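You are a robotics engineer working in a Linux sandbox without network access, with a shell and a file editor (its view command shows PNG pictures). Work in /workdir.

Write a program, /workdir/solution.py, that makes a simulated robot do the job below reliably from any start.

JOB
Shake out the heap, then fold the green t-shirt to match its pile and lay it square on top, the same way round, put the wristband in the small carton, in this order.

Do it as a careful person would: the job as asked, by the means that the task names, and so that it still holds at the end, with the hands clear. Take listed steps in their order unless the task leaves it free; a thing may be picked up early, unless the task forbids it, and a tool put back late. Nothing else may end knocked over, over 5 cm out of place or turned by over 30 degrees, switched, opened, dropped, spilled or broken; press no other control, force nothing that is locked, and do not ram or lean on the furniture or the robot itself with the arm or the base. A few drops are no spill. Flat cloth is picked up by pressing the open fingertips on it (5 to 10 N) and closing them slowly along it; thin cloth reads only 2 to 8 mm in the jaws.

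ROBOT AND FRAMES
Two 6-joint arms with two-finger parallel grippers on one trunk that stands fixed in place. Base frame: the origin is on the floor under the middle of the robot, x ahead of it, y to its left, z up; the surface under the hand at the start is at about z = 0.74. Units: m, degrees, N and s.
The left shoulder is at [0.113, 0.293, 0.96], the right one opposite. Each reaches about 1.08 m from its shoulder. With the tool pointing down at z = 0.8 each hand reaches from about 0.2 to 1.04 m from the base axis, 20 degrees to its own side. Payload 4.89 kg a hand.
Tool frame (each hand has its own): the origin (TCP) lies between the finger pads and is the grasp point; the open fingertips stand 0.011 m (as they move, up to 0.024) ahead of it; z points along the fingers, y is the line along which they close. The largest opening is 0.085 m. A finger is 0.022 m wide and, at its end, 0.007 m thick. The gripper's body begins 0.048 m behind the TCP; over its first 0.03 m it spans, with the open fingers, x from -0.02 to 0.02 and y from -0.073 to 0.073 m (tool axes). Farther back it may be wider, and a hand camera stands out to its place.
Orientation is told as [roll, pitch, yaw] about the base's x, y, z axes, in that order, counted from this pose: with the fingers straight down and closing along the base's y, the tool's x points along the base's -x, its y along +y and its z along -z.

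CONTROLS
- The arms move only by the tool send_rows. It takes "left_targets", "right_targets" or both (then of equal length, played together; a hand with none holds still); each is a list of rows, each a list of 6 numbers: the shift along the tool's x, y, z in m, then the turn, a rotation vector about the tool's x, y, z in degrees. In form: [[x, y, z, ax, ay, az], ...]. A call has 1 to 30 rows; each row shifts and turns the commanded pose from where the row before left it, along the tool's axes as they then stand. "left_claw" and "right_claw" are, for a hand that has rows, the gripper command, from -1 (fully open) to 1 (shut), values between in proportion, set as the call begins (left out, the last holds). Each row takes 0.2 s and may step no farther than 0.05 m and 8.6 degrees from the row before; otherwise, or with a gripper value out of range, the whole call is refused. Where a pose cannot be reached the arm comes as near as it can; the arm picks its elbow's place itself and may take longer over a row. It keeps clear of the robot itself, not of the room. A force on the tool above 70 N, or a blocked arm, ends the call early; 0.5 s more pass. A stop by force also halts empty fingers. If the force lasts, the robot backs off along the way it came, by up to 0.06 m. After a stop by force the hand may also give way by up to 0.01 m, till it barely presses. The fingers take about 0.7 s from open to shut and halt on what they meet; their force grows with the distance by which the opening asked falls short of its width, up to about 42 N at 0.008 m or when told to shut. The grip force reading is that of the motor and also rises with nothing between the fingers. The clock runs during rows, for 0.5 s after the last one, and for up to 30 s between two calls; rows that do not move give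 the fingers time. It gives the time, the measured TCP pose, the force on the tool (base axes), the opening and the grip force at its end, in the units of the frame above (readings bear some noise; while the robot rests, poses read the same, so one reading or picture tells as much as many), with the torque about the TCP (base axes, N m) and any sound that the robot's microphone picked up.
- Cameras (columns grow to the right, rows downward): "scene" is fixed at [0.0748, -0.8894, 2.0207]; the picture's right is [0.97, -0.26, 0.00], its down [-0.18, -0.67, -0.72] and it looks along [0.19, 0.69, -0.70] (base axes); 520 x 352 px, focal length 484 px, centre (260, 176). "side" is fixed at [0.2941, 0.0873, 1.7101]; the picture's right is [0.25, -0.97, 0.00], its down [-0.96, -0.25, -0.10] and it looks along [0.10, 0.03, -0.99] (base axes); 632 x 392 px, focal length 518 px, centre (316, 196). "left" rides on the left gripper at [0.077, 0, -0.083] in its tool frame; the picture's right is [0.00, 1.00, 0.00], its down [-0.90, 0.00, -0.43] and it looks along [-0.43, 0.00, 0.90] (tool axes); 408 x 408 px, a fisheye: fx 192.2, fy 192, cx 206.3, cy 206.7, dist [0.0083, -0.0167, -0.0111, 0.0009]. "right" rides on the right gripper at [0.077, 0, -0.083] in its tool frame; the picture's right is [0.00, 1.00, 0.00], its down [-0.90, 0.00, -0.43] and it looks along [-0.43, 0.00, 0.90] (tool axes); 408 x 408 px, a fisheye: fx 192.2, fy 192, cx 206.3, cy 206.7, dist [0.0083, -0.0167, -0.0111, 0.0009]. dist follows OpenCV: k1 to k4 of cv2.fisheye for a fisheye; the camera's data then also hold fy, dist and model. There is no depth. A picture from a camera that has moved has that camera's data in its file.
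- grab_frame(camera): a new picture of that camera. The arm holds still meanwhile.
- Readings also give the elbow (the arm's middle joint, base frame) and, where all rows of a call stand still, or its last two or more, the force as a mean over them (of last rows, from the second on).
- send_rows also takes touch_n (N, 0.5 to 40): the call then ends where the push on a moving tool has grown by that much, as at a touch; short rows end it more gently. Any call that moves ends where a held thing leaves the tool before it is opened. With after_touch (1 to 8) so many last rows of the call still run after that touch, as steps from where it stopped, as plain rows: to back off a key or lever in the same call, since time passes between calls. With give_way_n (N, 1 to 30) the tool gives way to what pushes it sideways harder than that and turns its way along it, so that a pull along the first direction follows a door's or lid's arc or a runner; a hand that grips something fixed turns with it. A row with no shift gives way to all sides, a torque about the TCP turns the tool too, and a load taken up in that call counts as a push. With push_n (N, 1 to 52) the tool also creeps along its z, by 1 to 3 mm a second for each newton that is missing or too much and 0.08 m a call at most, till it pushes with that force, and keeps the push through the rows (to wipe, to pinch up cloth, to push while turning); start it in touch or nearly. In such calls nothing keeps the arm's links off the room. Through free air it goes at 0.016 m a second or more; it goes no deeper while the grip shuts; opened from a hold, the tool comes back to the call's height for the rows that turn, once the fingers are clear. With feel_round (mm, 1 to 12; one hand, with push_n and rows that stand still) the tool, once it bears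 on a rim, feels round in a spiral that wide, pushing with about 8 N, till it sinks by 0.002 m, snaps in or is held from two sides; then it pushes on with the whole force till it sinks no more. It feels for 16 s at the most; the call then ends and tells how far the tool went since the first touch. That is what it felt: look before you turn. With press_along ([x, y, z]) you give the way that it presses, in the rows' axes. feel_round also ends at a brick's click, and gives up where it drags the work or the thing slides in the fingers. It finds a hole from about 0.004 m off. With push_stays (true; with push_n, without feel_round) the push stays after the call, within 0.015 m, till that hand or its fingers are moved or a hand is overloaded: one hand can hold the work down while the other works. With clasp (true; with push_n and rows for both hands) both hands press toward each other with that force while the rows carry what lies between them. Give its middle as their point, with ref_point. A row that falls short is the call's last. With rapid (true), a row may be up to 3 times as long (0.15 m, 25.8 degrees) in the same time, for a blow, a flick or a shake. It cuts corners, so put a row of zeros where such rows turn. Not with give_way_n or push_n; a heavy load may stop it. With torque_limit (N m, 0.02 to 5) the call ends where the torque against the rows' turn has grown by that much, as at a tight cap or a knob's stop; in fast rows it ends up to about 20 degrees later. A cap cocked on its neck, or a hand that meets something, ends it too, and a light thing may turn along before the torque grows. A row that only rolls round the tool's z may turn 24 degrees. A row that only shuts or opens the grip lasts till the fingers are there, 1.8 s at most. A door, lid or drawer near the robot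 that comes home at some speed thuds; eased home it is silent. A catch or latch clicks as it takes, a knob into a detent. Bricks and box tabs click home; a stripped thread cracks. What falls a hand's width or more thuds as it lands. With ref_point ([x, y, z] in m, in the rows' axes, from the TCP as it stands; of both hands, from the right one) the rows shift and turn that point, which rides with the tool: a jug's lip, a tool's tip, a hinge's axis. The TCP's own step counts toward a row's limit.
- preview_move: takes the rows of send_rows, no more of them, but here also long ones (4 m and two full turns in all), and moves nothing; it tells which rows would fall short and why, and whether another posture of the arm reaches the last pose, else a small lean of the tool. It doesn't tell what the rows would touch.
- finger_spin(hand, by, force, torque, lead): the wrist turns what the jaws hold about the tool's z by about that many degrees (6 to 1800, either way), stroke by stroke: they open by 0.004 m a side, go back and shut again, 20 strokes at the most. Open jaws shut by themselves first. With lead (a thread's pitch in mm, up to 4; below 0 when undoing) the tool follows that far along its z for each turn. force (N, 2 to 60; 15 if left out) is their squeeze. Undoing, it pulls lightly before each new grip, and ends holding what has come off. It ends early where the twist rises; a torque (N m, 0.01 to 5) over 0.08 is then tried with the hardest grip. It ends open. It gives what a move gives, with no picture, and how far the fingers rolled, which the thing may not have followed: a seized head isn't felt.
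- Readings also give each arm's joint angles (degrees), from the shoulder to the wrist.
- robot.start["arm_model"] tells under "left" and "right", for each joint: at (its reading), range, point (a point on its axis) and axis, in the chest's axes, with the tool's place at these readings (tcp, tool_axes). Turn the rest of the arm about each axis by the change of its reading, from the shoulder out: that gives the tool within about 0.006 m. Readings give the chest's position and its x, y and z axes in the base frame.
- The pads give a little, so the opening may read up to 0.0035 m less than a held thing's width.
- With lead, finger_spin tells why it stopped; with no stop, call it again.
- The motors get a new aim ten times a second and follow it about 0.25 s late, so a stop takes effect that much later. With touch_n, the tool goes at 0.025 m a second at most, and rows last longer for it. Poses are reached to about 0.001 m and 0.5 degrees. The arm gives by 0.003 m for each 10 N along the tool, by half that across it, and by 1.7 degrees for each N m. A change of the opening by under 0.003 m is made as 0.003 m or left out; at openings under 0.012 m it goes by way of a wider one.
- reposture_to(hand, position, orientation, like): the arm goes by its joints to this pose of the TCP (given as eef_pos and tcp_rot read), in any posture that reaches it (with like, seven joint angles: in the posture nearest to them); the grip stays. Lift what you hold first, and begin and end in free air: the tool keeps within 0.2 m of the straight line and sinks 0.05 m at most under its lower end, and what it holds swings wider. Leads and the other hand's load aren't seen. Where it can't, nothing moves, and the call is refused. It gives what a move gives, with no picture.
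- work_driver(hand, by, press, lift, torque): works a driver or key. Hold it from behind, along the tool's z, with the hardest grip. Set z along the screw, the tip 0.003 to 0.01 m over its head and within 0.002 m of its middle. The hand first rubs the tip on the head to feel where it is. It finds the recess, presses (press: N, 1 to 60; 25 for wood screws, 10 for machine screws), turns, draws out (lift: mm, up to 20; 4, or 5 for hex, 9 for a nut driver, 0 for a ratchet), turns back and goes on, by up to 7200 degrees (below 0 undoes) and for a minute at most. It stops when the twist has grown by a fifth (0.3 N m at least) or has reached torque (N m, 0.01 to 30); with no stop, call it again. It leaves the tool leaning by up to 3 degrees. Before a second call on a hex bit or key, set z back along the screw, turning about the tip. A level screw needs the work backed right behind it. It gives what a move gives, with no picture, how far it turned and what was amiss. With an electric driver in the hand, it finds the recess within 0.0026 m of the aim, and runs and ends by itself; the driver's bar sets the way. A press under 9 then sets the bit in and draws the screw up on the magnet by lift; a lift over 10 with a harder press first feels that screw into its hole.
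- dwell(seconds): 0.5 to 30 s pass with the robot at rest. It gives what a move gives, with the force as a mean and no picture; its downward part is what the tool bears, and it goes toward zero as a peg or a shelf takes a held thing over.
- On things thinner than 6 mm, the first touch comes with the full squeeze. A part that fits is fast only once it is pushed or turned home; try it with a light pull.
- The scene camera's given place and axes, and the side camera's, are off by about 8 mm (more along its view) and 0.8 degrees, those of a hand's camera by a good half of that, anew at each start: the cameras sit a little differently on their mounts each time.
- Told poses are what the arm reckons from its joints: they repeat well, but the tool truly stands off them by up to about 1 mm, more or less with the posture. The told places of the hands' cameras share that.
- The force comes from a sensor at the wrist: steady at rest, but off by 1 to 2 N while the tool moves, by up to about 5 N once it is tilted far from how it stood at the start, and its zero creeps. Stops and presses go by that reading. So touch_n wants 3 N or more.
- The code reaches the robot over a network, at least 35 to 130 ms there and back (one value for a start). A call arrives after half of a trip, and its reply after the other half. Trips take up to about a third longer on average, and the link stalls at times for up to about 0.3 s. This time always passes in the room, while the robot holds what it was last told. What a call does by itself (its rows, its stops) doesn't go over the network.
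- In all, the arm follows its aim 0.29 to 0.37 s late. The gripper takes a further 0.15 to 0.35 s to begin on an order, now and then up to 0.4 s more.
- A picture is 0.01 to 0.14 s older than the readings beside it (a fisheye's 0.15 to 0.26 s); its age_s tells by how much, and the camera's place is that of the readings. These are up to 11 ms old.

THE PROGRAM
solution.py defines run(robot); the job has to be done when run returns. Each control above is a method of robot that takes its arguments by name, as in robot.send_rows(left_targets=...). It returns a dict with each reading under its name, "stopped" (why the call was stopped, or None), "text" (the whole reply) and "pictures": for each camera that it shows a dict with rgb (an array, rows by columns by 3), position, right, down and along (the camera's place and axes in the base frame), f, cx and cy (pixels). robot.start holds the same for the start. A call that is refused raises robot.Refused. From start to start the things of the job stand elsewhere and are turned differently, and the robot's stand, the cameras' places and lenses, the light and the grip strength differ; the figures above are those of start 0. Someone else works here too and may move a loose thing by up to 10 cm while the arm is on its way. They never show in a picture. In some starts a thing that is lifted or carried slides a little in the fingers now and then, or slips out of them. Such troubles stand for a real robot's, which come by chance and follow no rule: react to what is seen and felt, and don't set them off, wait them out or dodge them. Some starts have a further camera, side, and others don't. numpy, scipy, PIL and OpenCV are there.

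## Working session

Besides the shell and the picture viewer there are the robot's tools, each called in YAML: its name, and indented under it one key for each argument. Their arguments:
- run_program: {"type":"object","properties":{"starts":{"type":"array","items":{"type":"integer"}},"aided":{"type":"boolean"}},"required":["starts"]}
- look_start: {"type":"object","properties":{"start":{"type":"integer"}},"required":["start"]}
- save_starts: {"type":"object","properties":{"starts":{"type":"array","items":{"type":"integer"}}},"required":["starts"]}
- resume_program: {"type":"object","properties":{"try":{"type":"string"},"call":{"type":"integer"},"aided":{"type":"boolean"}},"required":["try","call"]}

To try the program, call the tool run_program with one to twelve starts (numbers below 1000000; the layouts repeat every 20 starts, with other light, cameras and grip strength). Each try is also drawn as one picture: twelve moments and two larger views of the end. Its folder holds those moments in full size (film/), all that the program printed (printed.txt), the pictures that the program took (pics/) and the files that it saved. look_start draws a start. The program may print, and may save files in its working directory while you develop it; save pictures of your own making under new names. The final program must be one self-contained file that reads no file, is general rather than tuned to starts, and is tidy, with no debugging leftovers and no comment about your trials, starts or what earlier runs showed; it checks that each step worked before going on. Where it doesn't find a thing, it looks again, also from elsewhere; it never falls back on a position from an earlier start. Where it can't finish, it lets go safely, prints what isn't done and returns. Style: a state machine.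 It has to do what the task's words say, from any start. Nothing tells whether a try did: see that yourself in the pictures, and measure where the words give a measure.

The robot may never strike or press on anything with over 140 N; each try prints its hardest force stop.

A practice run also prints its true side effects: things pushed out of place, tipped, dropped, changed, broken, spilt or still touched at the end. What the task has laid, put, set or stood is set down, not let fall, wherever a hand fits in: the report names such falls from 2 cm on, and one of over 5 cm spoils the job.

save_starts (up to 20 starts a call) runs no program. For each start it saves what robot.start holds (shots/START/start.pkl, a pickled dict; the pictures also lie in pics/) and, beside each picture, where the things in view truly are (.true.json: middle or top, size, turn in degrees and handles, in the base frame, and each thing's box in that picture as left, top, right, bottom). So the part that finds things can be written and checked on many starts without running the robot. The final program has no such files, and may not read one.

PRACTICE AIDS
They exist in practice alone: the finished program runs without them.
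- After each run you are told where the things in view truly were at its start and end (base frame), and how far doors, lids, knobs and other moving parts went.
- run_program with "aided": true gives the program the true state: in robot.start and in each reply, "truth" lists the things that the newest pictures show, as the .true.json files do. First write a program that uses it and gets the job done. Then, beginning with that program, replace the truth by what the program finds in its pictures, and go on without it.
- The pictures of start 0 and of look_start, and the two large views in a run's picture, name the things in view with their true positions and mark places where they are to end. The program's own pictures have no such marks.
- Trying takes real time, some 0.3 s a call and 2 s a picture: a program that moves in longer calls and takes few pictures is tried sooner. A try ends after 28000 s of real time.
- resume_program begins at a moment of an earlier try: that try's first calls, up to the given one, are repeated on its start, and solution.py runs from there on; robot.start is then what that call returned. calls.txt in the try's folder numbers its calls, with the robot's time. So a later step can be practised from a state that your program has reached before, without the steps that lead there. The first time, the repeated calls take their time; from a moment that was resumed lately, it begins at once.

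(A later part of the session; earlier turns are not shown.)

```bash
cd /workdir; python tmp/t20.py 022 | grep -v "survey\|spread  \|unstack\|fold_" | cut -c1-140 | awk '{$1=$1};1' | sed 's/open //; s/area //' | cut -c1-118 | head -130
```

```text
022_start2
shake r:S0(15) line 0.324 0.29 | 0.055 [0.58 0.47 0.85] 3.06 [ 0.799 -0.287] 197 False -> shake
pull_apart r:H1( 3) l:S0( 6) line 0.444 0.49 | 0.089 [0.48 1. 0.55] 2.98 [0.673 0.074] -41 False -> shake
pull_apart r:H0( 1) l:S0(15) line 0.477 0.38 | 0.068 [0.51 0.58 1. ] 3.1 [0.821 0.083] 194 False -> shake
pull_apart r:S1( 0) l:H0(10) line 0.469 0.51 | 0.093 [0.53 0.84 0.34] 2.76 [ 0.616 -0.135] 24 False -> shake
pull_apart r:S0( 1) l:S1( 2) line 0.495 0.69 | 0.127 [0.58 0.64 0.93] 3.32 [0.826 0.098] 194 False -> shake
pull_apart r:H0( 1) l:S1( 3) line 0.527 0.60 | 0.110 [0.34 0.23 0.26] 1.51 [0.589 0.055] -40 True -> shake
pull_apart r:S1(10) l:H0( 3) line 0.487 0.58 | 0.107 [0.5 0.37 0.44] 2.31 [ 0.625 -0.279] 50 False -> spread
022_start3
pull_apart r:S1( 3) l:H0( 1) line 0.484 0.70 | 0.125 [0.26 0.35 0.24] 1.38 [ 0.507 -0.24 ] 42 False -> spread
pull_apart r:H0(23) l:H1( 7) line 0.436 0.18 | 0.052 [0.5 1. 0.29] 2.8 [ 0.814 -0.035] 220 False -> shake
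shake r:S0(31) 0.37 | 0.065 [0.42 0.29 0.88] 2.45 [0.622 0.241] 190 False -> shake
pull_apart r:H0( 2) l:S1( 1) line 0.518 0.68 | 0.119 [0.18 0.29 0.25] 1.06 [0.486 0.075] -39 True -> shake
pull_apart r:S1( 5) l:H0( 5) line 0.494 0.61 | 0.108 [0.53 0.2 0.97] 2.78 [ 0.602 -0.327] 59 False -> shake
pull_apart r:S0( 0) l:S1( 2) line 0.505 0.73 | 0.131 [0.54 0.97 0.69] 3.29 [ 0.764 -0.325] 169 False -> shake
pull_apart r:H1( 1) l:S0(21) line 0.466 0.67 | 0.116 [0.65 0.61 0.77] 3.32 [ 0.639 -0.381] 70 False -> shake
pull_apart r:S0( 3) l:S1( 1) line 0.487 0.79 | 0.143 [0.59 0.51 0.97] 3.23 [ 0.374 -0.176] 9 False -> shake flat? 12 [
022_start4
pull_apart r:S0(16) l:H1( 0) line 0.429 0.52 | 0.089 [0.62 0.86 0.78] 3.49 [0.655 0.149] -68 False -> shake
pull_apart r:S0( 1) l:H1( 2) line 0.516 0.61 | 0.105 [0.27 0.27 0.27] 1.36 [ 0.51 -0.225] 36 True -> shake
pull_apart r:H1( 4) l:S0(21) line 0.421 0.39 | 0.065 [0.54 1. 0.62] 3.25 [ 0.661 -0.227] 21 False -> shake
pull_apart r:S0( 1) l:H1( 8) line 0.473 0.52 | 0.091 [0.34 0.8 0.24] 2.05 [ 0.565 -0.168] 29 False -> spread
pull_apart r:S0( 8) l:H1( 2) line 0.482 0.54 | 0.094 [0.34 0.25 0.55] 1.83 [ 0.603 -0.285] 45 False -> spread
pull_apart r:H1( 1) l:S0(12) line 0.481 0.53 | 0.093 [0.52 0.96 0.67] 3.17 [ 0.768 -0.266] 176 False -> shake
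pull_apart r:S0( 5) l:H1( 8) line 0.474 0.53 | 0.092 [0.54 0.75 0.21] 2.58 [ 0.581 -0.175] 32 False -> shake
pull_apart r:S0( 6) l:H1( 1) line 0.441 0.55 | 0.094 [0.22 0.19 0.54] 1.41 [ 0.557 -0.287] 47 True -> shake
pull_apart r:H1( 4) l:S0(20) line 0.45 0.64 | 0.111 [0.58 1. 0.53] 3.26 [0.693 0.185] 263 True -> shake
022_start5
pull_apart r:S1( 2) l:S0( 1) line 0.481 0.71 | 0.124 [0.52 0.95 0.5 ] 3.01 [ 0.782 -0.241] 173 False -> shake
pull_apart r:H1( 0) l:S0( 1) line 0.523 0.58 | 0.103 [0.46 0.29 0.4 ] 2.08 [0.546 0.061] -40 False -> spread
pull_apart r:H1( 2) l:S0( 3) line 0.469 0.44 | 0.074 [0.47 0.92 0.62] 2.95 [ 0.781 -0.283] 181 False -> shake
pull_apart r:S0(18) l:H1( 4) line 0.473 0.50 | 0.084 [0.68 1. 0.34] 3.39 [ 0.772 -0.155] 159 False -> shake
pull_apart r:S0( 9) l:H1( 2) line 0.492 0.56 | 0.098 [0.27 0.17 0.51] 1.49 [ 0.565 -0.225] 51 True -> shake
shake r:H1( 3) line 0.408 0.29 | 0.048 [0.5 1. 0.7] 3.19 [ 0.659 -0.291] 178 False -> shake
pull_apart r:S0(18) l:H1( 0) line 0.468 0.55 | 0.098 [0.69 0.85 0.63] 3.55 [ 0.782 -0.14 ] 173 False -> shake
pull_apart r:S0( 0) l:H1( 3) line 0.505 0.56 | 0.099 [0.31 0.28 0.43] 1.65 [ 0.553 -0.257] 40 False -> spread
022_start7
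shake r:S0( 4) line 0.391 0.33 | 0.060 [0.4 0.62 1. ] 2.81 [ 0.729 -0.302] 209 False -> shake
pull_apart r:S1( 0) l:H0( 4) line 0.496 0.65 | 0.117 [0.21 0.23 0.17] 1.03 [ 0.514 -0.251] 39 False -> spread
pull_apart r:H0( 4) l:S1( 1) line 0.443 0.67 | 0.121 [0.27 0.25 0.34] 1.39 [0.506 0.072] -40 True -> shake
pull_apart r:S1( 3) l:H0( 3) line 0.453 0.55 | 0.100 [0.29 0.28 0.29] 1.43 [ 0.551 -0.183] 31 False -> spread
022_start8
pull_apart r:S1( 1) l:H0( 1) line 0.468 0.63 | 0.113 [0.32 0.21 0.28] 1.45 [ 0.534 -0.212] 36 False -> spread
pull_apart r:H1( 1) l:S0( 5) line 0.511 0.62 | 0.110 [0.32 0.29 0.35] 1.58 [0.558 0.102] -45 False -> spread
pull_apart r:S1( 1) l:S0( 3) line 0.467 0.65 | 0.116 [0.51 0.92 0.48] 2.95 [ 0.785 -0.248] 171 False -> shake
pull_apart r:H1( 0) l:S0( 0) line 0.525 0.59 | 0.105 [0.25 0.3 0.3 ] 1.36 [0.557 0.05 ] -40 False -> spread
pull_apart r:H1( 4) l:S1(15) line 0.493 0.60 | 0.106 [0.61 0.89 0.57] 3.3 [0.686 0.16 ] -77 False -> shake
022_start9
pull_apart r:S0( 9) l:S1( 0) line 0.413 0.68 | 0.123 [0.59 0.61 0.92] 3.29 [0.778 0.072] 190 False -> shake
pull_apart r:H1( 0) l:S0( 3) line 0.462 0.58 | 0.104 [0.4 0.29 0.36] 1.86 [0.552 0.058] -42 False -> spread
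022_start12
pull_apart r:S1( 2) l:H0( 6) line 0.5 0.67 | 0.111 [0.19 0.25 0.15] 0.95 [ 0.521 -0.269] 41 False -> spread
pull_apart r:H1( 1) l:S0( 0) line 0.518 0.73 | 0.123 [0.28 0.28 0.32] 1.45 [0.501 0.064] -40 False -> spread
pull_apart r:H0( 3) l:S1( 4) line 0.47 0.55 | 0.093 [0.26 0.5 0.27] 1.57 [0.581 0.1 ] -54 True -> shake
pull_apart r:S1( 3) l:H0( 0) line 0.473 0.54 | 0.092 [0.27 0.23 0.26] 1.31 [ 0.579 -0.284] 42 False -> spread
shake r:S0(14) line 0.289 0.24 | 0.039 [0.52 0.92 0.92] 3.4 [ 0.584 -0.285] -25 False -> shake
pull_apart r:S1( 6) l:H0( 1) line 0.47 0.51 | 0.086 [0.59 0.46 0.71] 2.96 [ 0.642 -0.299] 49 False -> shake
022_start15
shake r:S0( 4) line 0.406 0.33 | 0.061 [0.49 0.51 0.65] 2.64 [ 0.702 -0.167] 191 False -> shake
pull_apart r:S1( 0) l:H0( 0) line 0.502 0.70 | 0.127 [0.2 0.21 0.22] 1.03 [ 0.525 -0.24 ] 46 False -> spread
stack 0.15 | 0.034 [0.64 0.78 0.57] 3.27 [ 0.624 -0.535] 164 False -> shake
shake r:H1(11) 0.15 | 0.034 [0.61 0.79 0.6 ] 3.23 [ 0.626 -0.527] 165 False -> shake
shake r:S0( 2) 0.15 | 0.030 [0.54 0.8 0.75] 3.17 [ 0.631 -0.458] 173 False -> shake
shake r:H1(12) 0.15 | 0.030 [0.54 0.8 0.75] 3.16 [ 0.631 -0.457] 173 False -> shake
shake r:H1( 9) 0.15 | 0.030 [0.5 0.8 0.75] 3.04 [ 0.631 -0.458] 173 False -> shake
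shake r:H1( 9) 0.15 | 0.030 [0.53 0.78 0.75] 3.12 [ 0.631 -0.457] 173 False -> shake
shake r:H1( 9) 0.15 | 0.030 [0.53 0.8 0.74] 3.14 [ 0.631 -0.458] 173 False -> shake
shake r:H1( 9) 0.15 | 0.030 [0.53 0.8 0.75] 3.13 [ 0.631 -0.457] 173 False -> shake
shake r:H1( 8) 0.15 | 0.030 [0.54 0.81 0.75] 3.19 [ 0.631 -0.458] 173 False -> shake
shake r:H1( 9) 0.15 | 0.030 [0.56 0.79 0.75] 3.21 [ 0.631 -0.457] 173 False -> shake
shake r:H1( 9) 0.15 | 0.030 [0.52 0.79 0.75] 3.08 [ 0.631 -0.458] 173 False -> shake
shake r:H1( 9) 0.15 | 0.030 [0.49 0.8 0.74] 3.01 [ 0.631 -0.458] 173 False -> shake
shake r:H1( 9) 0.15 | 0.030 [0.56 0.78 0.75] 3.21 [ 0.631 -0.46 ] 173 False -> shake
shake r:H1( 9) 0.15 | 0.030 [0.51 0.78 0.75] 3.05 [ 0.631 -0.458] 173 False -> shake
shake r:H1( 9) 0.15 | 0.030 [0.52 0.82 0.74] 3.13 [ 0.631 -0.458] 173 False -> shake
022_start17
pull_apart r:S0( 6) l:S1( 1) line 0.417 0.39 | 0.070 [0.52 0.75 0.65] 2.95 [0.645 0.071] -37 True -> shake
shake r:S1( 9) line 0.351 0.30 | 0.055 [0.52 0.91 0.54] 3.01 [ 0.521 -0.233] 1 False -> shake
pull_apart r:S0( 4) l:H1( 2) line 0.457 0.65 | 0.119 [0.31 0.18 0.45] 1.57 [ 0.554 -0.269] 48 True -> shake
pull_apart r:H1( 2) l:S0( 1) line 0.416 0.63 | 0.114 [0.36 0.63 0.21] 1.91 [0.561 0.058] -45 False -> spread
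pull_apart r:H1( 5) l:S0( 0) line 0.475 0.57 | 0.104 [0.43 0.37 0.25] 1.9 [0.571 0.1 ] -52 False -> spread
pull_apart r:H1( 1) l:S0( 5) line 0.544 0.71 | 0.128 [0.3 0.28 0.35] 1.54 [0.522 0.048] -44 False -> spread
pull_apart r:H1( 5) l:S0( 2) line 0.545 0.71 | 0.127 [0.22 0.26 0.35] 1.26 [0.503 0.066] -35 False -> spread
022_start18
pull_apart r:S1( 1) l:S0( 0) line 0.468 0.70 | 0.128 [0.43 0.91 0.45] 2.66 [ 0.778 -0.255] 173 False -> shake
pull_apart r:H0( 0) l:S1(19) line 0.486 0.61 | 0.107 [0.63 0.96 0.6 ] 3.46 [ 0.552 -0.032] -27 False -> shake
pull_apart r:S1( 1) l:S0( 3) line 0.47 0.75 | 0.134 [0.48 0.91 0.79] 3.16 [ 0.785 -0.276] 174 True -> shake
pull_apart r:H0( 1) l:S1( 5) line 0.457 0.64 | 0.116 [0.27 0.32 0.29] 1.41 [0.517 0.079] -33 True -> shake
pull_apart r:S1( 0) l:H0( 1) line 0.495 0.59 | 0.105 [0.33 0.36 0.29] 1.64 [ 0.534 -0.221] 36 False -> spread
pull_apart r:H1(10) l:S1(23) line 0.422 0.55 | 0.097 [0.61 0.9 0.6 ] 3.32 [0.654 0.112] -77 False -> shake
pull_apart r:H0( 1) l:S0(17) line 0.467 0.73 | 0.133 [0.65 0.92 0.37] 3.24 [0.706 0.19 ] 260 False -> shake
022_start19
pull_apart r:S0( 9) l:S1( 1) line 0.427 0.68 | 0.130 [0.4 0.87 0.99] 3.05 [0.77 0.048] 182 False -> shake
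pull_apart r:H1( 1) l:S0( 0) line 0.474 0.62 | 0.116 [0.21 0.26 0.25] 1.14 [0.53 0.044] -41 False -> spread
pull_apart r:H1( 3) l:S0( 0) line 0.545 0.74 | 0.140 [0.21 0.28 0.21] 1.11 [0.488 0.052] -39 False -> spread
pull_apart r:H1( 1) l:S0( 7) line 0.532 0.68 | 0.127 [0.26 0.26 0.26] 1.3 [0.531 0.06 ] -44 False -> spread
```

```bash
cd /workdir; sed -n '/== unstack/,$p' runs/022_start3/log.txt | grep "^==\|^    #\|SETBACK\|truth\|^line" | cut -c1-230 | sed -n 14,62p
```

```text
== shake t 179.5 calls 100
    #101 t182.7 r1585 l [0.507, 0.345, 1.099] [0, 0, 0] w27.9 F[1, 0, -1] 
    #102 t185.6 r1595 r [0.633, -0.136, 0.765] [0, 0, -11] w45.6 F[-1, 0, 8] 
    #103 t187.7 r1612 r [0.633, -0.137, 0.768] [0, 0, -12] w3.1 F[0, -2, 12] 
    #104 t193.0 r1656 r [0.548, 0.0, 1.289] [0, 0, 0] w3.1 F[0, 0, -1] 
    #105 t196.8 r1688 l [0.558, -0.008, 1.147] [0, 0, 0] w27.9 F[0, 1, -1] r [0.7, -0.466, 0.791] [0, 0, 0] w3.1 F[0, 0, 0] 
   truth {'centre': [0.651, -0.229, 0.755], 'top_z': 0.791, 'own_corners': [[0.552, -0.436, 0.75], [0.618, -0.425, 0.757], [0.656, -0.052, 0.771], [0.559, -0.068, 0.742]], 'lies_open': 0.36, 'neck': [0.552, -0.112, 0.741]}
line 0.436
== pull_apart t 196.8 calls 107
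    #108 t200.4 r1719 l [0.651, -0.041, 0.768] [-1, 0, 2] w36.0 F[-2, -2, 13] 
    #109 t201.9 r1734 l [0.652, -0.04, 0.77] [0, -1, 1] w1.4 F[-1, -2, 16] 
    #110 t205.0 r1762 l [0.437, 0.133, 1.158] [0, 0, 0] w0.3 F[0, -1, -1] r [0.439, -0.307, 1.16] [0, 0, 0] w3.1 F[0, 0, 0] 
    #111 t205.9 r1769 l [0.437, 0.14, 1.158] [0, 0, 0] w0.3 F[0, -1, -1] r [0.44, -0.315, 1.16] [0, 0, 0] w3.1 F[0, 1, -1] 
SETBACK it slipped out of the fingers
    #112 t208.0 r1786 r [0.44, -0.312, 0.862] [1, 0, 0] w3.7 F[0, 8, 6] 
    #113 t210.7 r1808 r [0.441, -0.309, 0.823] [1, -1, 1] w3.1 F[0, 10, 8] stopped in row 2 (right hand): the force on the tool changed by as much as was asked; the commanded pose now lies on the row's line, as far along as the to
    #114 t213.4 r1832 l [0.437, 0.135, 1.151] [-1, 1, -1] w44.9 F[0, 1, -2] r [0.441, -0.309, 0.823] [1, -1, 1] w44.9 F[0, 0, 0] 
    #115 t215.3 r1845 l [0.555, -0.012, 1.144] [0, 1, 0] w44.9 F[0, 1, -1] r [0.56, -0.466, 1.149] [-1, 0, 0] w44.9 F[0, 0, 0] 
== assess t 215.3 calls 115
   truth {'centre': [0.519, 0.012, 0.837], 'top_z': 1.125, 'own_corners': [[0.409, -0.077, 0.748], [0.507, 0.105, 0.742], [0.559, -0.034, 1.123], [0.5, -0.057, 0.741]], 'lies_open': 0.18, 'neck': [0.612, -0.054, 0.847]}
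   truth {'centre': [0.519, 0.012, 0.837], 'top_z': 1.125, 'own_corners': [[0.409, -0.077, 0.748], [0.507, 0.105, 0.742], [0.559, -0.034, 1.123], [0.5, -0.057, 0.741]], 'lies_open': 0.18, 'neck': [0.612, -0.054, 0.847]}
== shake t 215.3 calls 118
    #119 t218.3 r1870 l [0.507, 0.341, 1.091] [-1, 0, 0] w44.9 F[0, 1, -1] 
    #120 t221.4 r1883 r [0.836, -0.089, 0.762] [0, 1, 66] w45.6 F[-2, -2, 12] 
    #121 t223.5 r1884 r [0.836, -0.089, 0.764] [0, 0, 66] w0.0 F[-2, -1, 16] 
    #122 t224.5 r1885 r [0.835, -0.088, 0.795] [0, 1, 66] w0.0 F[1, 0, 0] stopped in row 1 (right hand): the held thing left the tool; the commanded pose is now the measured one
SETBACK stopped in row 1 (right hand): the held thing left the tool; the commanded pose is now the measured one
    #123 t226.0 r1886 r [0.835, -0.088, 0.795] [0, 1, 66] w44.5 F[1, 0, 0] 
    #124 t229.1 r1889 l [0.556, -0.016, 1.145] [-1, 0, 0] w44.9 F[0, 1, -1] 
== assess t 229.1 calls 124
   truth {'centre': [0.506, 0.141, 0.762], 'top_z': 0.811, 'own_corners': [[0.445, -0.078, 0.748], [0.464, 0.124, 0.742], [0.5, 0.391, 0.753], [0.526, -0.03, 0.741]], 'lies_open': 0.37, 'neck': [0.621, 0.228, 0.742]}
   truth {'centre': [0.506, 0.141, 0.762], 'top_z': 0.811, 'own_corners': [[0.445, -0.078, 0.748], [0.464, 0.124, 0.742], [0.5, 0.391, 0.753], [0.526, -0.03, 0.741]], 'lies_open': 0.37, 'neck': [0.621, 0.228, 0.742]}
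== shake t 229.1 calls 127
    #128 t233.0 r1893 l [0.507, 0.34, 1.091] [-1, 0, 0] w44.9 F[0, 0, 0] 
    #129 t235.8 r1901 r [0.428, -0.067, 0.765] [0, 0, -1] w44.9 F[-1, -1, 4] 
    #130 t241.5 r1941 r [0.429, -0.066, 0.767] [0, 0, -1] w4.1 F[1, 2, 9] 
    #131 t246.0 r1976 r [0.549, -0.0, 1.29] [0, 0, 0] w3.7 F[0, 0, -1] 
    #132 t249.9 r2005 l [0.556, 0.003, 1.144] [-1, 0, 0] w44.9 F[0, 1, -1] r [0.7, -0.452, 0.79] [0, 0, 0] w3.7 F[0, 1, 0] 
   truth {'centre': [0.611, -0.183, 0.753], 'top_z': 0.792, 'own_corners': [[0.716, -0.453, 0.775], [0.542, -0.216, 0.757], [0.604, 0.051, 0.748], [0.546, -0.143, 0.768]], 'lies_open': 0.4, 'neck': [0.506, -0.072, 0.742]}
line 0.518
== pull_apart t 249.9 calls 134
    #135 t253.5 r2024 l [0.579, 0.036, 0.765] [-1, 0, 20] w36.4 F[0, -3, 15] 
    #136 t255.0 r2035 l [0.579, 0.038, 0.767] [-1, 0, 20] w2.0 F[-3, 4, 23] 
    #137 t258.1 r2058 l [0.437, 0.185, 1.153] [-1, 0, 0] w2.0 F[1, -1, -1] r [0.44, -0.334, 1.159] [0, 0, 0] w4.1 F[1, 1, 0] 
    #138 t259.0 r2064 l [0.437, 0.193, 1.153] [-1, 0, 0] w2.0 F[1, -1, -1] r [0.44, -0.341, 1.159] [0, 0, 0] w4.1 F[0, 1, 0] 
    #139 t260.8 r2074 l [0.437, 0.201, 1.154] [-1, 0, 0] w2.0 F[1, -1, -1] r [0.44, -0.348, 1.16] [0, 0, 0] w4.1 F[1, 1, 0] 
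    #140 t261.7 r2079 l [0.437, 0.208, 1.154] [-1, 0, 0] w2.0 F[1, -3, -2] r [0.44, -0.355, 1.16] [0, 0, 0] w4.1 F[1, 3, 0] 
    #141 t265.7 r2102 l [0.733, 0.202, 0.769] [-1, 1, 0] w2.0 F[-2, 0, 6] r [0.739, -0.355, 0.775] [0, 0, 0] w4.1 F[0, 1, 1] 
    #142 t268.0 r2116 l [0.732, 0.202, 0.769] [-1, 0, 0] w44.9 F[0, 0, 0] r [0.74, -0.356, 0.775] [0, 0, 0] w45.6 F[0, 0, 1] 
```

View /workdir/runs/022_start3/film.png

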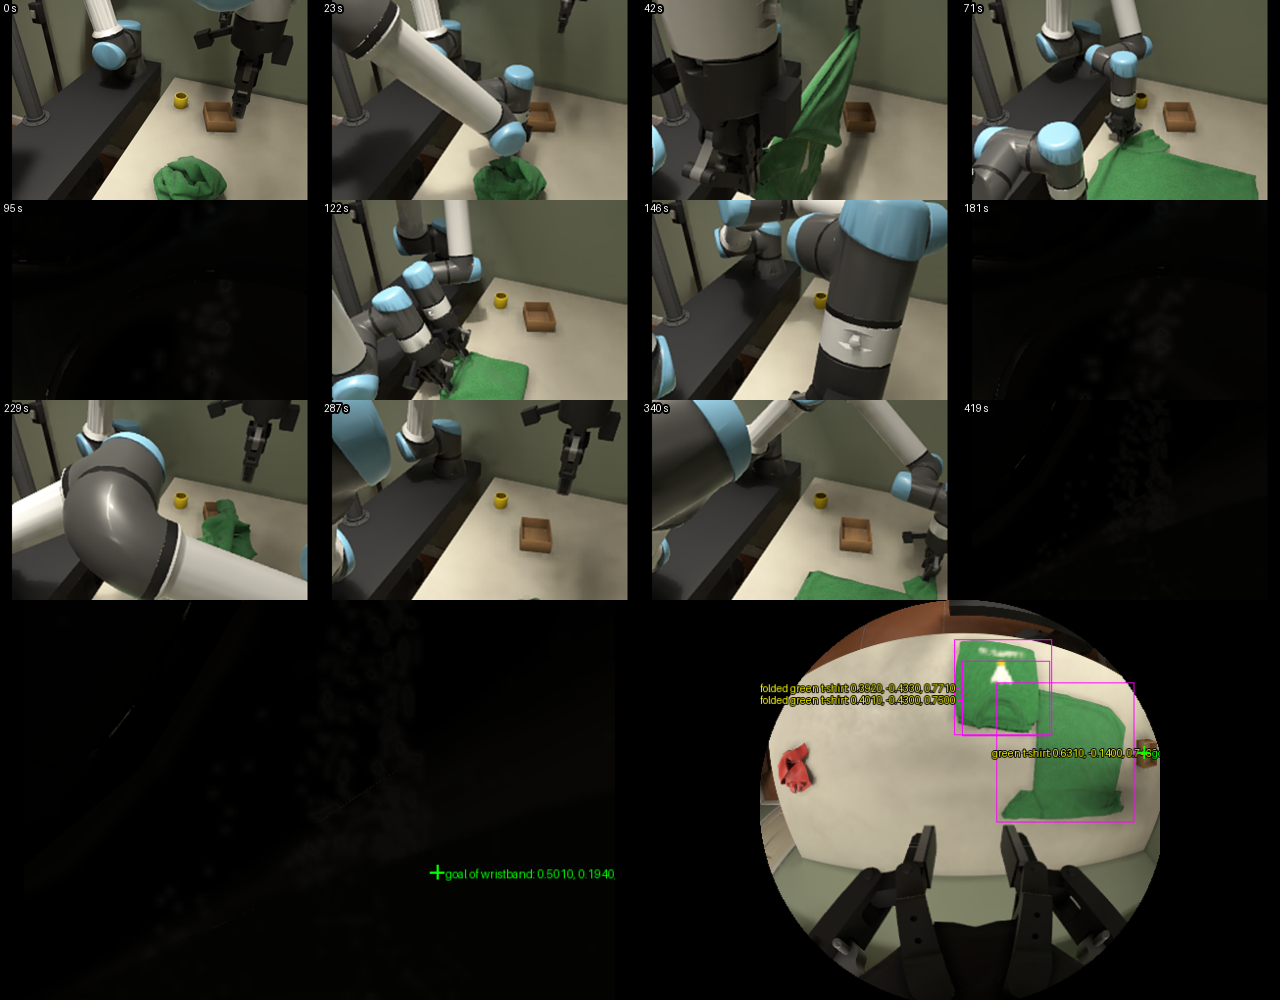

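```bash
cd /workdir; sed -n '/== stack/,/== shake/p' runs/022_start15/log.txt | grep "^==\|^    #\|SETBACK\|truth\|^line" | cut -c1-230 | head -20; echo; grep -h -B3 "SETBACK it slipped\|SETBACK stopped.*left the tool" runs/0{11,12,13,14,15,16,17,18,21,22}*/log.txt | grep "^    #\|SETBACK" | cut -c1-200 | head -60; echo; grep -h "left the tool" runs/0{18,21,22}*/log.txt | grep "^    #" | cut -c1-200
```

```text
== stack t 149.2 calls 81
    #84 t152.9 r1415 l [0.479, 0.342, 1.1] [0, 0, 0] w19.6 F[0, 0, 0] r [0.491, -0.034, 1.101] [0, 0, 0] w20.0 F[0, 0, 0] 
   truth {'centre': [0.421, -0.028, 0.752], 'top_z': 0.777, 'own_corners': [[0.303, -0.014, 0.744], [0.315, -0.045, 0.744], [0.392, 0.007, 0.751], [0.397, -0.075, 0.748]], 'lies_open': 0.26, 'neck': [0.304, -0.016, 0.742]}
   truth {'centre': [0.421, -0.028, 0.752], 'top_z': 0.777, 'own_corners': [[0.303, -0.014, 0.744], [0.315, -0.045, 0.744], [0.392, 0.007, 0.751], [0.397, -0.075, 0.748]], 'lies_open': 0.26, 'neck': [0.304, -0.016, 0.742]}
    #87 t157.0 r1435 l [0.531, 0.044, 0.769] [0, 0, -91] w41.4 F[-1, 1, 11] r [0.528, -0.106, 0.769] [0, 0, 89] w41.1 F[-2, 0, 12] 
    #88 t159.1 r1494 l [0.532, 0.043, 0.772] [0, 0, -91] w1.1 F[0, 0, 15] r [0.528, -0.106, 0.772] [0, 0, 89] w3.3 F[-2, 0, 15] 
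    #89 t164.7 r1557 l [0.534, -0.372, 1.045] [0, -25, -97] w0.7 F[1, 0, 0] r [0.514, -0.529, 1.048] [0, -20, 82] w3.3 F[-1, 0, -1] 
SETBACK it slipped out of the fingers
    #90 t166.2 r1578 r [0.513, -0.53, 0.862] [0, -20, 82] w3.0 F[-1, 0, 0] stopped in row 4 (left hand): the held thing left the tool; the commanded pose is now the measured one
    #91 t168.3 r1595 l [0.535, -0.373, 1.045] [0, -25, -98] w45.5 F[0, 1, 1] r [0.513, -0.53, 0.862] [0, -20, 82] w44.8 F[-1, 0, -1] 
    #92 t170.8 r1600 l [0.56, 0.018, 1.149] [0, 0, 0] w45.5 F[0, -1, 0] r [0.56, -0.442, 1.151] [0, 0, 0] w44.8 F[0, 0, 0] 
== assess t 170.8 calls 92
   truth {'centre': [0.539, -0.431, 0.787], 'top_z': 0.874, 'own_corners': [[0.529, -0.357, 0.749], [0.467, -0.527, 0.758], [0.505, -0.424, 0.747], [0.566, -0.326, 0.751]], 'lies_open': 0.15, 'neck': [0.524, -0.381, 0.742]}
   truth {'centre': [0.539, -0.431, 0.787], 'top_z': 0.874, 'own_corners': [[0.529, -0.357, 0.749], [0.467, -0.527, 0.758], [0.505, -0.424, 0.747], [0.566, -0.326, 0.751]], 'lies_open': 0.15, 'neck': [0.524, -0.381, 0.742]}
== shake t 170.8 calls 95

    #178 t308.9 r1369 l [0.897, 0.314, 0.769] [0, 0, 0] w85.2 F[0, 0, 1] 
    #179 t310.8 r1371 l [0.897, 0.314, 0.769] [0, 0, 0] w0.0 F[0, 0, 0] 
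    #180 t312.1 r1372 l [0.896, 0.314, 0.87] [0, 0, 0] w0.0 F[0, 0, 0] 
SETBACK it slipped out of the fingers
    #150 t249.4 r1065 l [0.836, 0.335, 0.77] [0, 0, 0] w84.7 F[0, 0, -1] 
    #151 t251.3 r1066 l [0.836, 0.334, 0.77] [0, 0, 0] w0.0 F[0, 0, 0] 
    #152 t252.6 r1068 l [0.834, 0.334, 0.87] [0, 0, 0] w0.0 F[0, 0, -1] 
SETBACK it slipped out of the fingers
SETBACK stopped in row 10 (right hand): the held thing left the tool; the commanded pose is now the measured one
    #124 t282.5 r1880 l [0.353, 0.275, 0.766] [0, 0, 0] w84.7 F[0, -1, 1] 
    #125 t284.5 r1882 l [0.352, 0.275, 0.766] [0, 0, 0] w0.0 F[0, -1, 1] 
    #126 t285.9 r1883 l [0.352, 0.275, 0.866] [0, 0, 0] w0.0 F[0, 0, -1] 
SETBACK it slipped out of the fingers
SETBACK stopped in row 4 (left hand): the held thing left the tool; the commanded pose is now the measured one
SETBACK stopped in row 1 (left hand): the held thing left the tool; the commanded pose is now the measured one
SETBACK stopped in row 18 (right hand): the held thing left the tool; the commanded pose is now the measured one
SETBACK stopped in row 9 (left hand): the held thing left the tool; the commanded pose is now the measured one
    #87 t157.0 r1435 l [0.531, 0.044, 0.769] [0, 0, -91] w41.4 F[-1, 1, 11] r [0.528, -0.106, 0.769] [0, 0, 89] w41.1 F[-2, 0, 12] 
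    #88 t159.1 r1494 l [0.532, 0.043, 0.772] [0, 0, -91] w1.1 F[0, 0, 15] r [0.528, -0.106, 0.772] [0, 0, 89] w3.3 F[-2, 0, 15] 
    #89 t164.7 r1557 l [0.534, -0.372, 1.045] [0, -25, -97] w0.7 F[1, 0, 0] r [0.514, -0.529, 1.048] [0, -20, 82] w3.3 F[-1, 0, -1] 
SETBACK it slipped out of the fingers
SETBACK stopped in row 3 (right hand): the held thing left the tool; the commanded pose is now the measured one
SETBACK stopped in row 1 (right hand): the held thing left the tool; the commanded pose is now the measured one
SETBACK stopped in row 1 (left hand): the held thing left the tool; the commanded pose is now the measured one
    #109 t201.9 r1734 l [0.652, -0.04, 0.77] [0, -1, 1] w1.4 F[-1, -2, 16] 
    #110 t205.0 r1762 l [0.437, 0.133, 1.158] [0, 0, 0] w0.3 F[0, -1, -1] r [0.439, -0.307, 1.16] [0, 0, 0] w3.1 F[0, 0, 0] 
    #111 t205.9 r1769 l [0.437, 0.14, 1.158] [0, 0, 0] w0.3 F[0, -1, -1] r [0.44, -0.315, 1.16] [0, 0, 0] w3.1 F[0, 1, -1] 
SETBACK it slipped out of the fingers
SETBACK stopped in row 1 (right hand): the held thing left the tool; the commanded pose is now the measured one

    #227 t411.9 r2660 l [0.582, 0.02, 0.799] [0, 0, 9] w0.0 F[0, 0, -1] stopped in row 1 (left hand): the held thing left the tool; the commanded pose is now the measured one
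    #17 t27.3 r122 r [0.549, 0.001, 1.217] [0, 0, 0] w0.0 F[0, 0, 0] stopped in row 18 (right hand): the held thing left the tool; the commanded pose is now the measured one
    #205 t410.6 r2732 l [0.5, -0.026, 0.764] [0, 0, 24] w37.1 F[0, 0, 4] stopped in row 9 (left hand): the held thing left the tool; the commanded pose is now the measured one
    #90 t166.2 r1578 r [0.513, -0.53, 0.862] [0, -20, 82] w3.0 F[-1, 0, 0] stopped in row 4 (left hand): the held thing left the tool; the commanded pose is now the measured one
    #111 t198.1 r1707 r [0.573, -0.336, 0.865] [0, 0, -4] w0.0 F[0, 0, 0] stopped in row 3 (right hand): the held thing left the tool; the commanded pose is now the measured one
    #205 t333.7 r1881 r [0.538, -0.587, 0.765] [0, 0, 0] w0.0 F[0, 0, 1] stopped in row 1 (right hand): the held thing left the tool; the commanded pose is now the measured one
    #219 t440.7 r3159 l [0.723, -0.248, 0.791] [-7, -7, 3] w0.0 F[1, 1, 0] stopped in row 1 (left hand): the held thing left the tool; the commanded pose is now the measured one
    #122 t224.5 r1885 r [0.835, -0.088, 0.795] [0, 1, 66] w0.0 F[1, 0, 0] stopped in row 1 (right hand): the held thing left the tool; the commanded pose is now the measured one
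```

```bash
cd /workdir; grep -h "^    #\|^==" runs/022_start15/log.txt | grep -B5 -A1 "70 N" | cut -c1-200; echo; grep -h "^    #\|^==" runs/018_start1/log.txt | grep -B4 -A1 "70 N" | cut -c1-200; echo; sed -n '/== fold_side t 433/,$p' runs/022_start19/log.txt | grep "^    #" | head -5 | cut -c1-200; grep -h "^    #" runs/0{18,22}*/log.txt | grep -o "w[0-9.]* F\[[^]]*\]" | awk -F'[w ,\\]]+' '{ if ($2>30 && $2<50 && $5>3) print $5}' | sort -n | uniq -c | tr '\n' ' '
```

```text
    #177 t291.4 r1835 l [0.478, 0.342, 1.099] [0, 0, 0] w45.5 F[0, 0, 0] 
    #178 t293.9 r1838 r [0.535, -0.597, 0.763] [0, 0, -9] w45.5 F[-1, 1, 0] 
    #179 t295.3 r1839 r [0.535, -0.597, 0.764] [0, 0, -9] w0.0 F[-2, 1, 7] 
    #180 t296.2 r1840 r [0.535, -0.596, 0.802] [0, 0, -9] w0.0 F[0, 0, 0] 
    #181 t297.9 r1842 r [0.537, -0.587, 0.762] [0, 0, -9] w44.8 F[-1, 1, 4] 
    #182 t299.9 r1844 r [0.537, -0.587, 0.764] [0, 0, -9] w0.0 F[0, 0, 2] stopped in row 1 (right hand): the force on the tool passed its limit at 70 N (the readings are from after the stop); the comm
    #183 t301.4 r1845 r [0.536, -0.587, 0.764] [0, 0, -9] w44.8 F[-1, 0, 0] 
--
    #223 t359.1 r1906 l [0.477, 0.343, 1.1] [0, 0, 0] w45.5 F[0, 0, 0] 
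    #224 t361.6 r1908 r [0.535, -0.598, 0.762] [0, 0, -9] w45.1 F[-1, 1, 1] 
    #225 t363.1 r1909 r [0.535, -0.597, 0.765] [0, 0, -9] w0.0 F[-1, 0, 5] 
    #226 t363.9 r1910 r [0.535, -0.597, 0.802] [0, 0, -9] w0.0 F[-1, 1, 0] 
    #227 t365.6 r1912 r [0.536, -0.588, 0.762] [0, 0, -9] w45.1 F[-1, 1, 3] 
    #228 t367.2 r1913 r [0.537, -0.588, 0.764] [0, 0, -9] w0.0 F[-1, 0, 2] stopped in row 1 (right hand): the force on the tool passed its limit at 70 N (the readings are from after the stop); the com
    #229 t368.6 r1915 r [0.537, -0.588, 0.764] [0, 0, -9] w44.8 F[-1, 1, 0] 

== assess t 314.8 calls 155
== fold_side t 314.8 calls 158
    #159 t320.4 r2309 l [0.406, 0.206, 0.765] [0, 0, -4] w35.2 F[-8, 0, 30] r [0.719, 0.117, 0.764] [0, 0, -4] w35.6 F[0, 1, 5] 
    #160 t322.8 r2319 l [0.406, 0.207, 0.767] [0, 0, -4] w2.7 F[-2, 2, 2] r [0.719, 0.117, 0.765] [0, 0, -4] w2.0 F[0, 1, 6] 
    #161 t323.5 r2323 l [0.408, 0.206, 0.767] [0, 0, -4] w2.7 F[-1, 0, 2] r [0.719, 0.117, 0.766] [0, 0, -4] w2.0 F[1, 1, 2] stopped in row 1 (left hand): the force on the tool passed its limit at 70 
    #162 t324.4 r2327 l [0.407, 0.207, 0.767] [0, 0, -4] w2.7 F[-1, 0, 3] r [0.719, 0.118, 0.765] [0, 0, -4] w2.0 F[1, 0, 3] 

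    #217 t437.9 r3141 l [0.723, -0.248, 0.768] [-7, -7, 3] w35.2 F[0, 3, 14] r [0.406, -0.318, 0.765] [0, 0, 2] w35.5 F[-3, 0, 12] 
    #218 t439.5 r3152 l [0.722, -0.249, 0.767] [-8, -7, 3] w0.0 F[-1, 0, 11] r [0.407, -0.319, 0.767] [0, 0, 2] w1.9 F[1, 1, 5] 
    #219 t440.7 r3159 l [0.723, -0.248, 0.791] [-7, -7, 3] w0.0 F[1, 1, 0] stopped in row 1 (left hand): the held thing left the tool; the commanded pose is now the measured one
    #220 t441.7 r3164 r [0.408, -0.319, 0.766] [0, 0, 2] w1.9 F[-1, 1, 5] 
    #221 t442.7 r3169 r [0.408, -0.319, 0.766] [0, 0, 2] w1.9 F[-1, 1, 6] 
     41 4      46 5      53 6      39 7      50 8      32 9      31 10      36 11      38 12      23 13      17 14       8 15       6 16       4 17       1 18       1 20       1 29       1 30 
```

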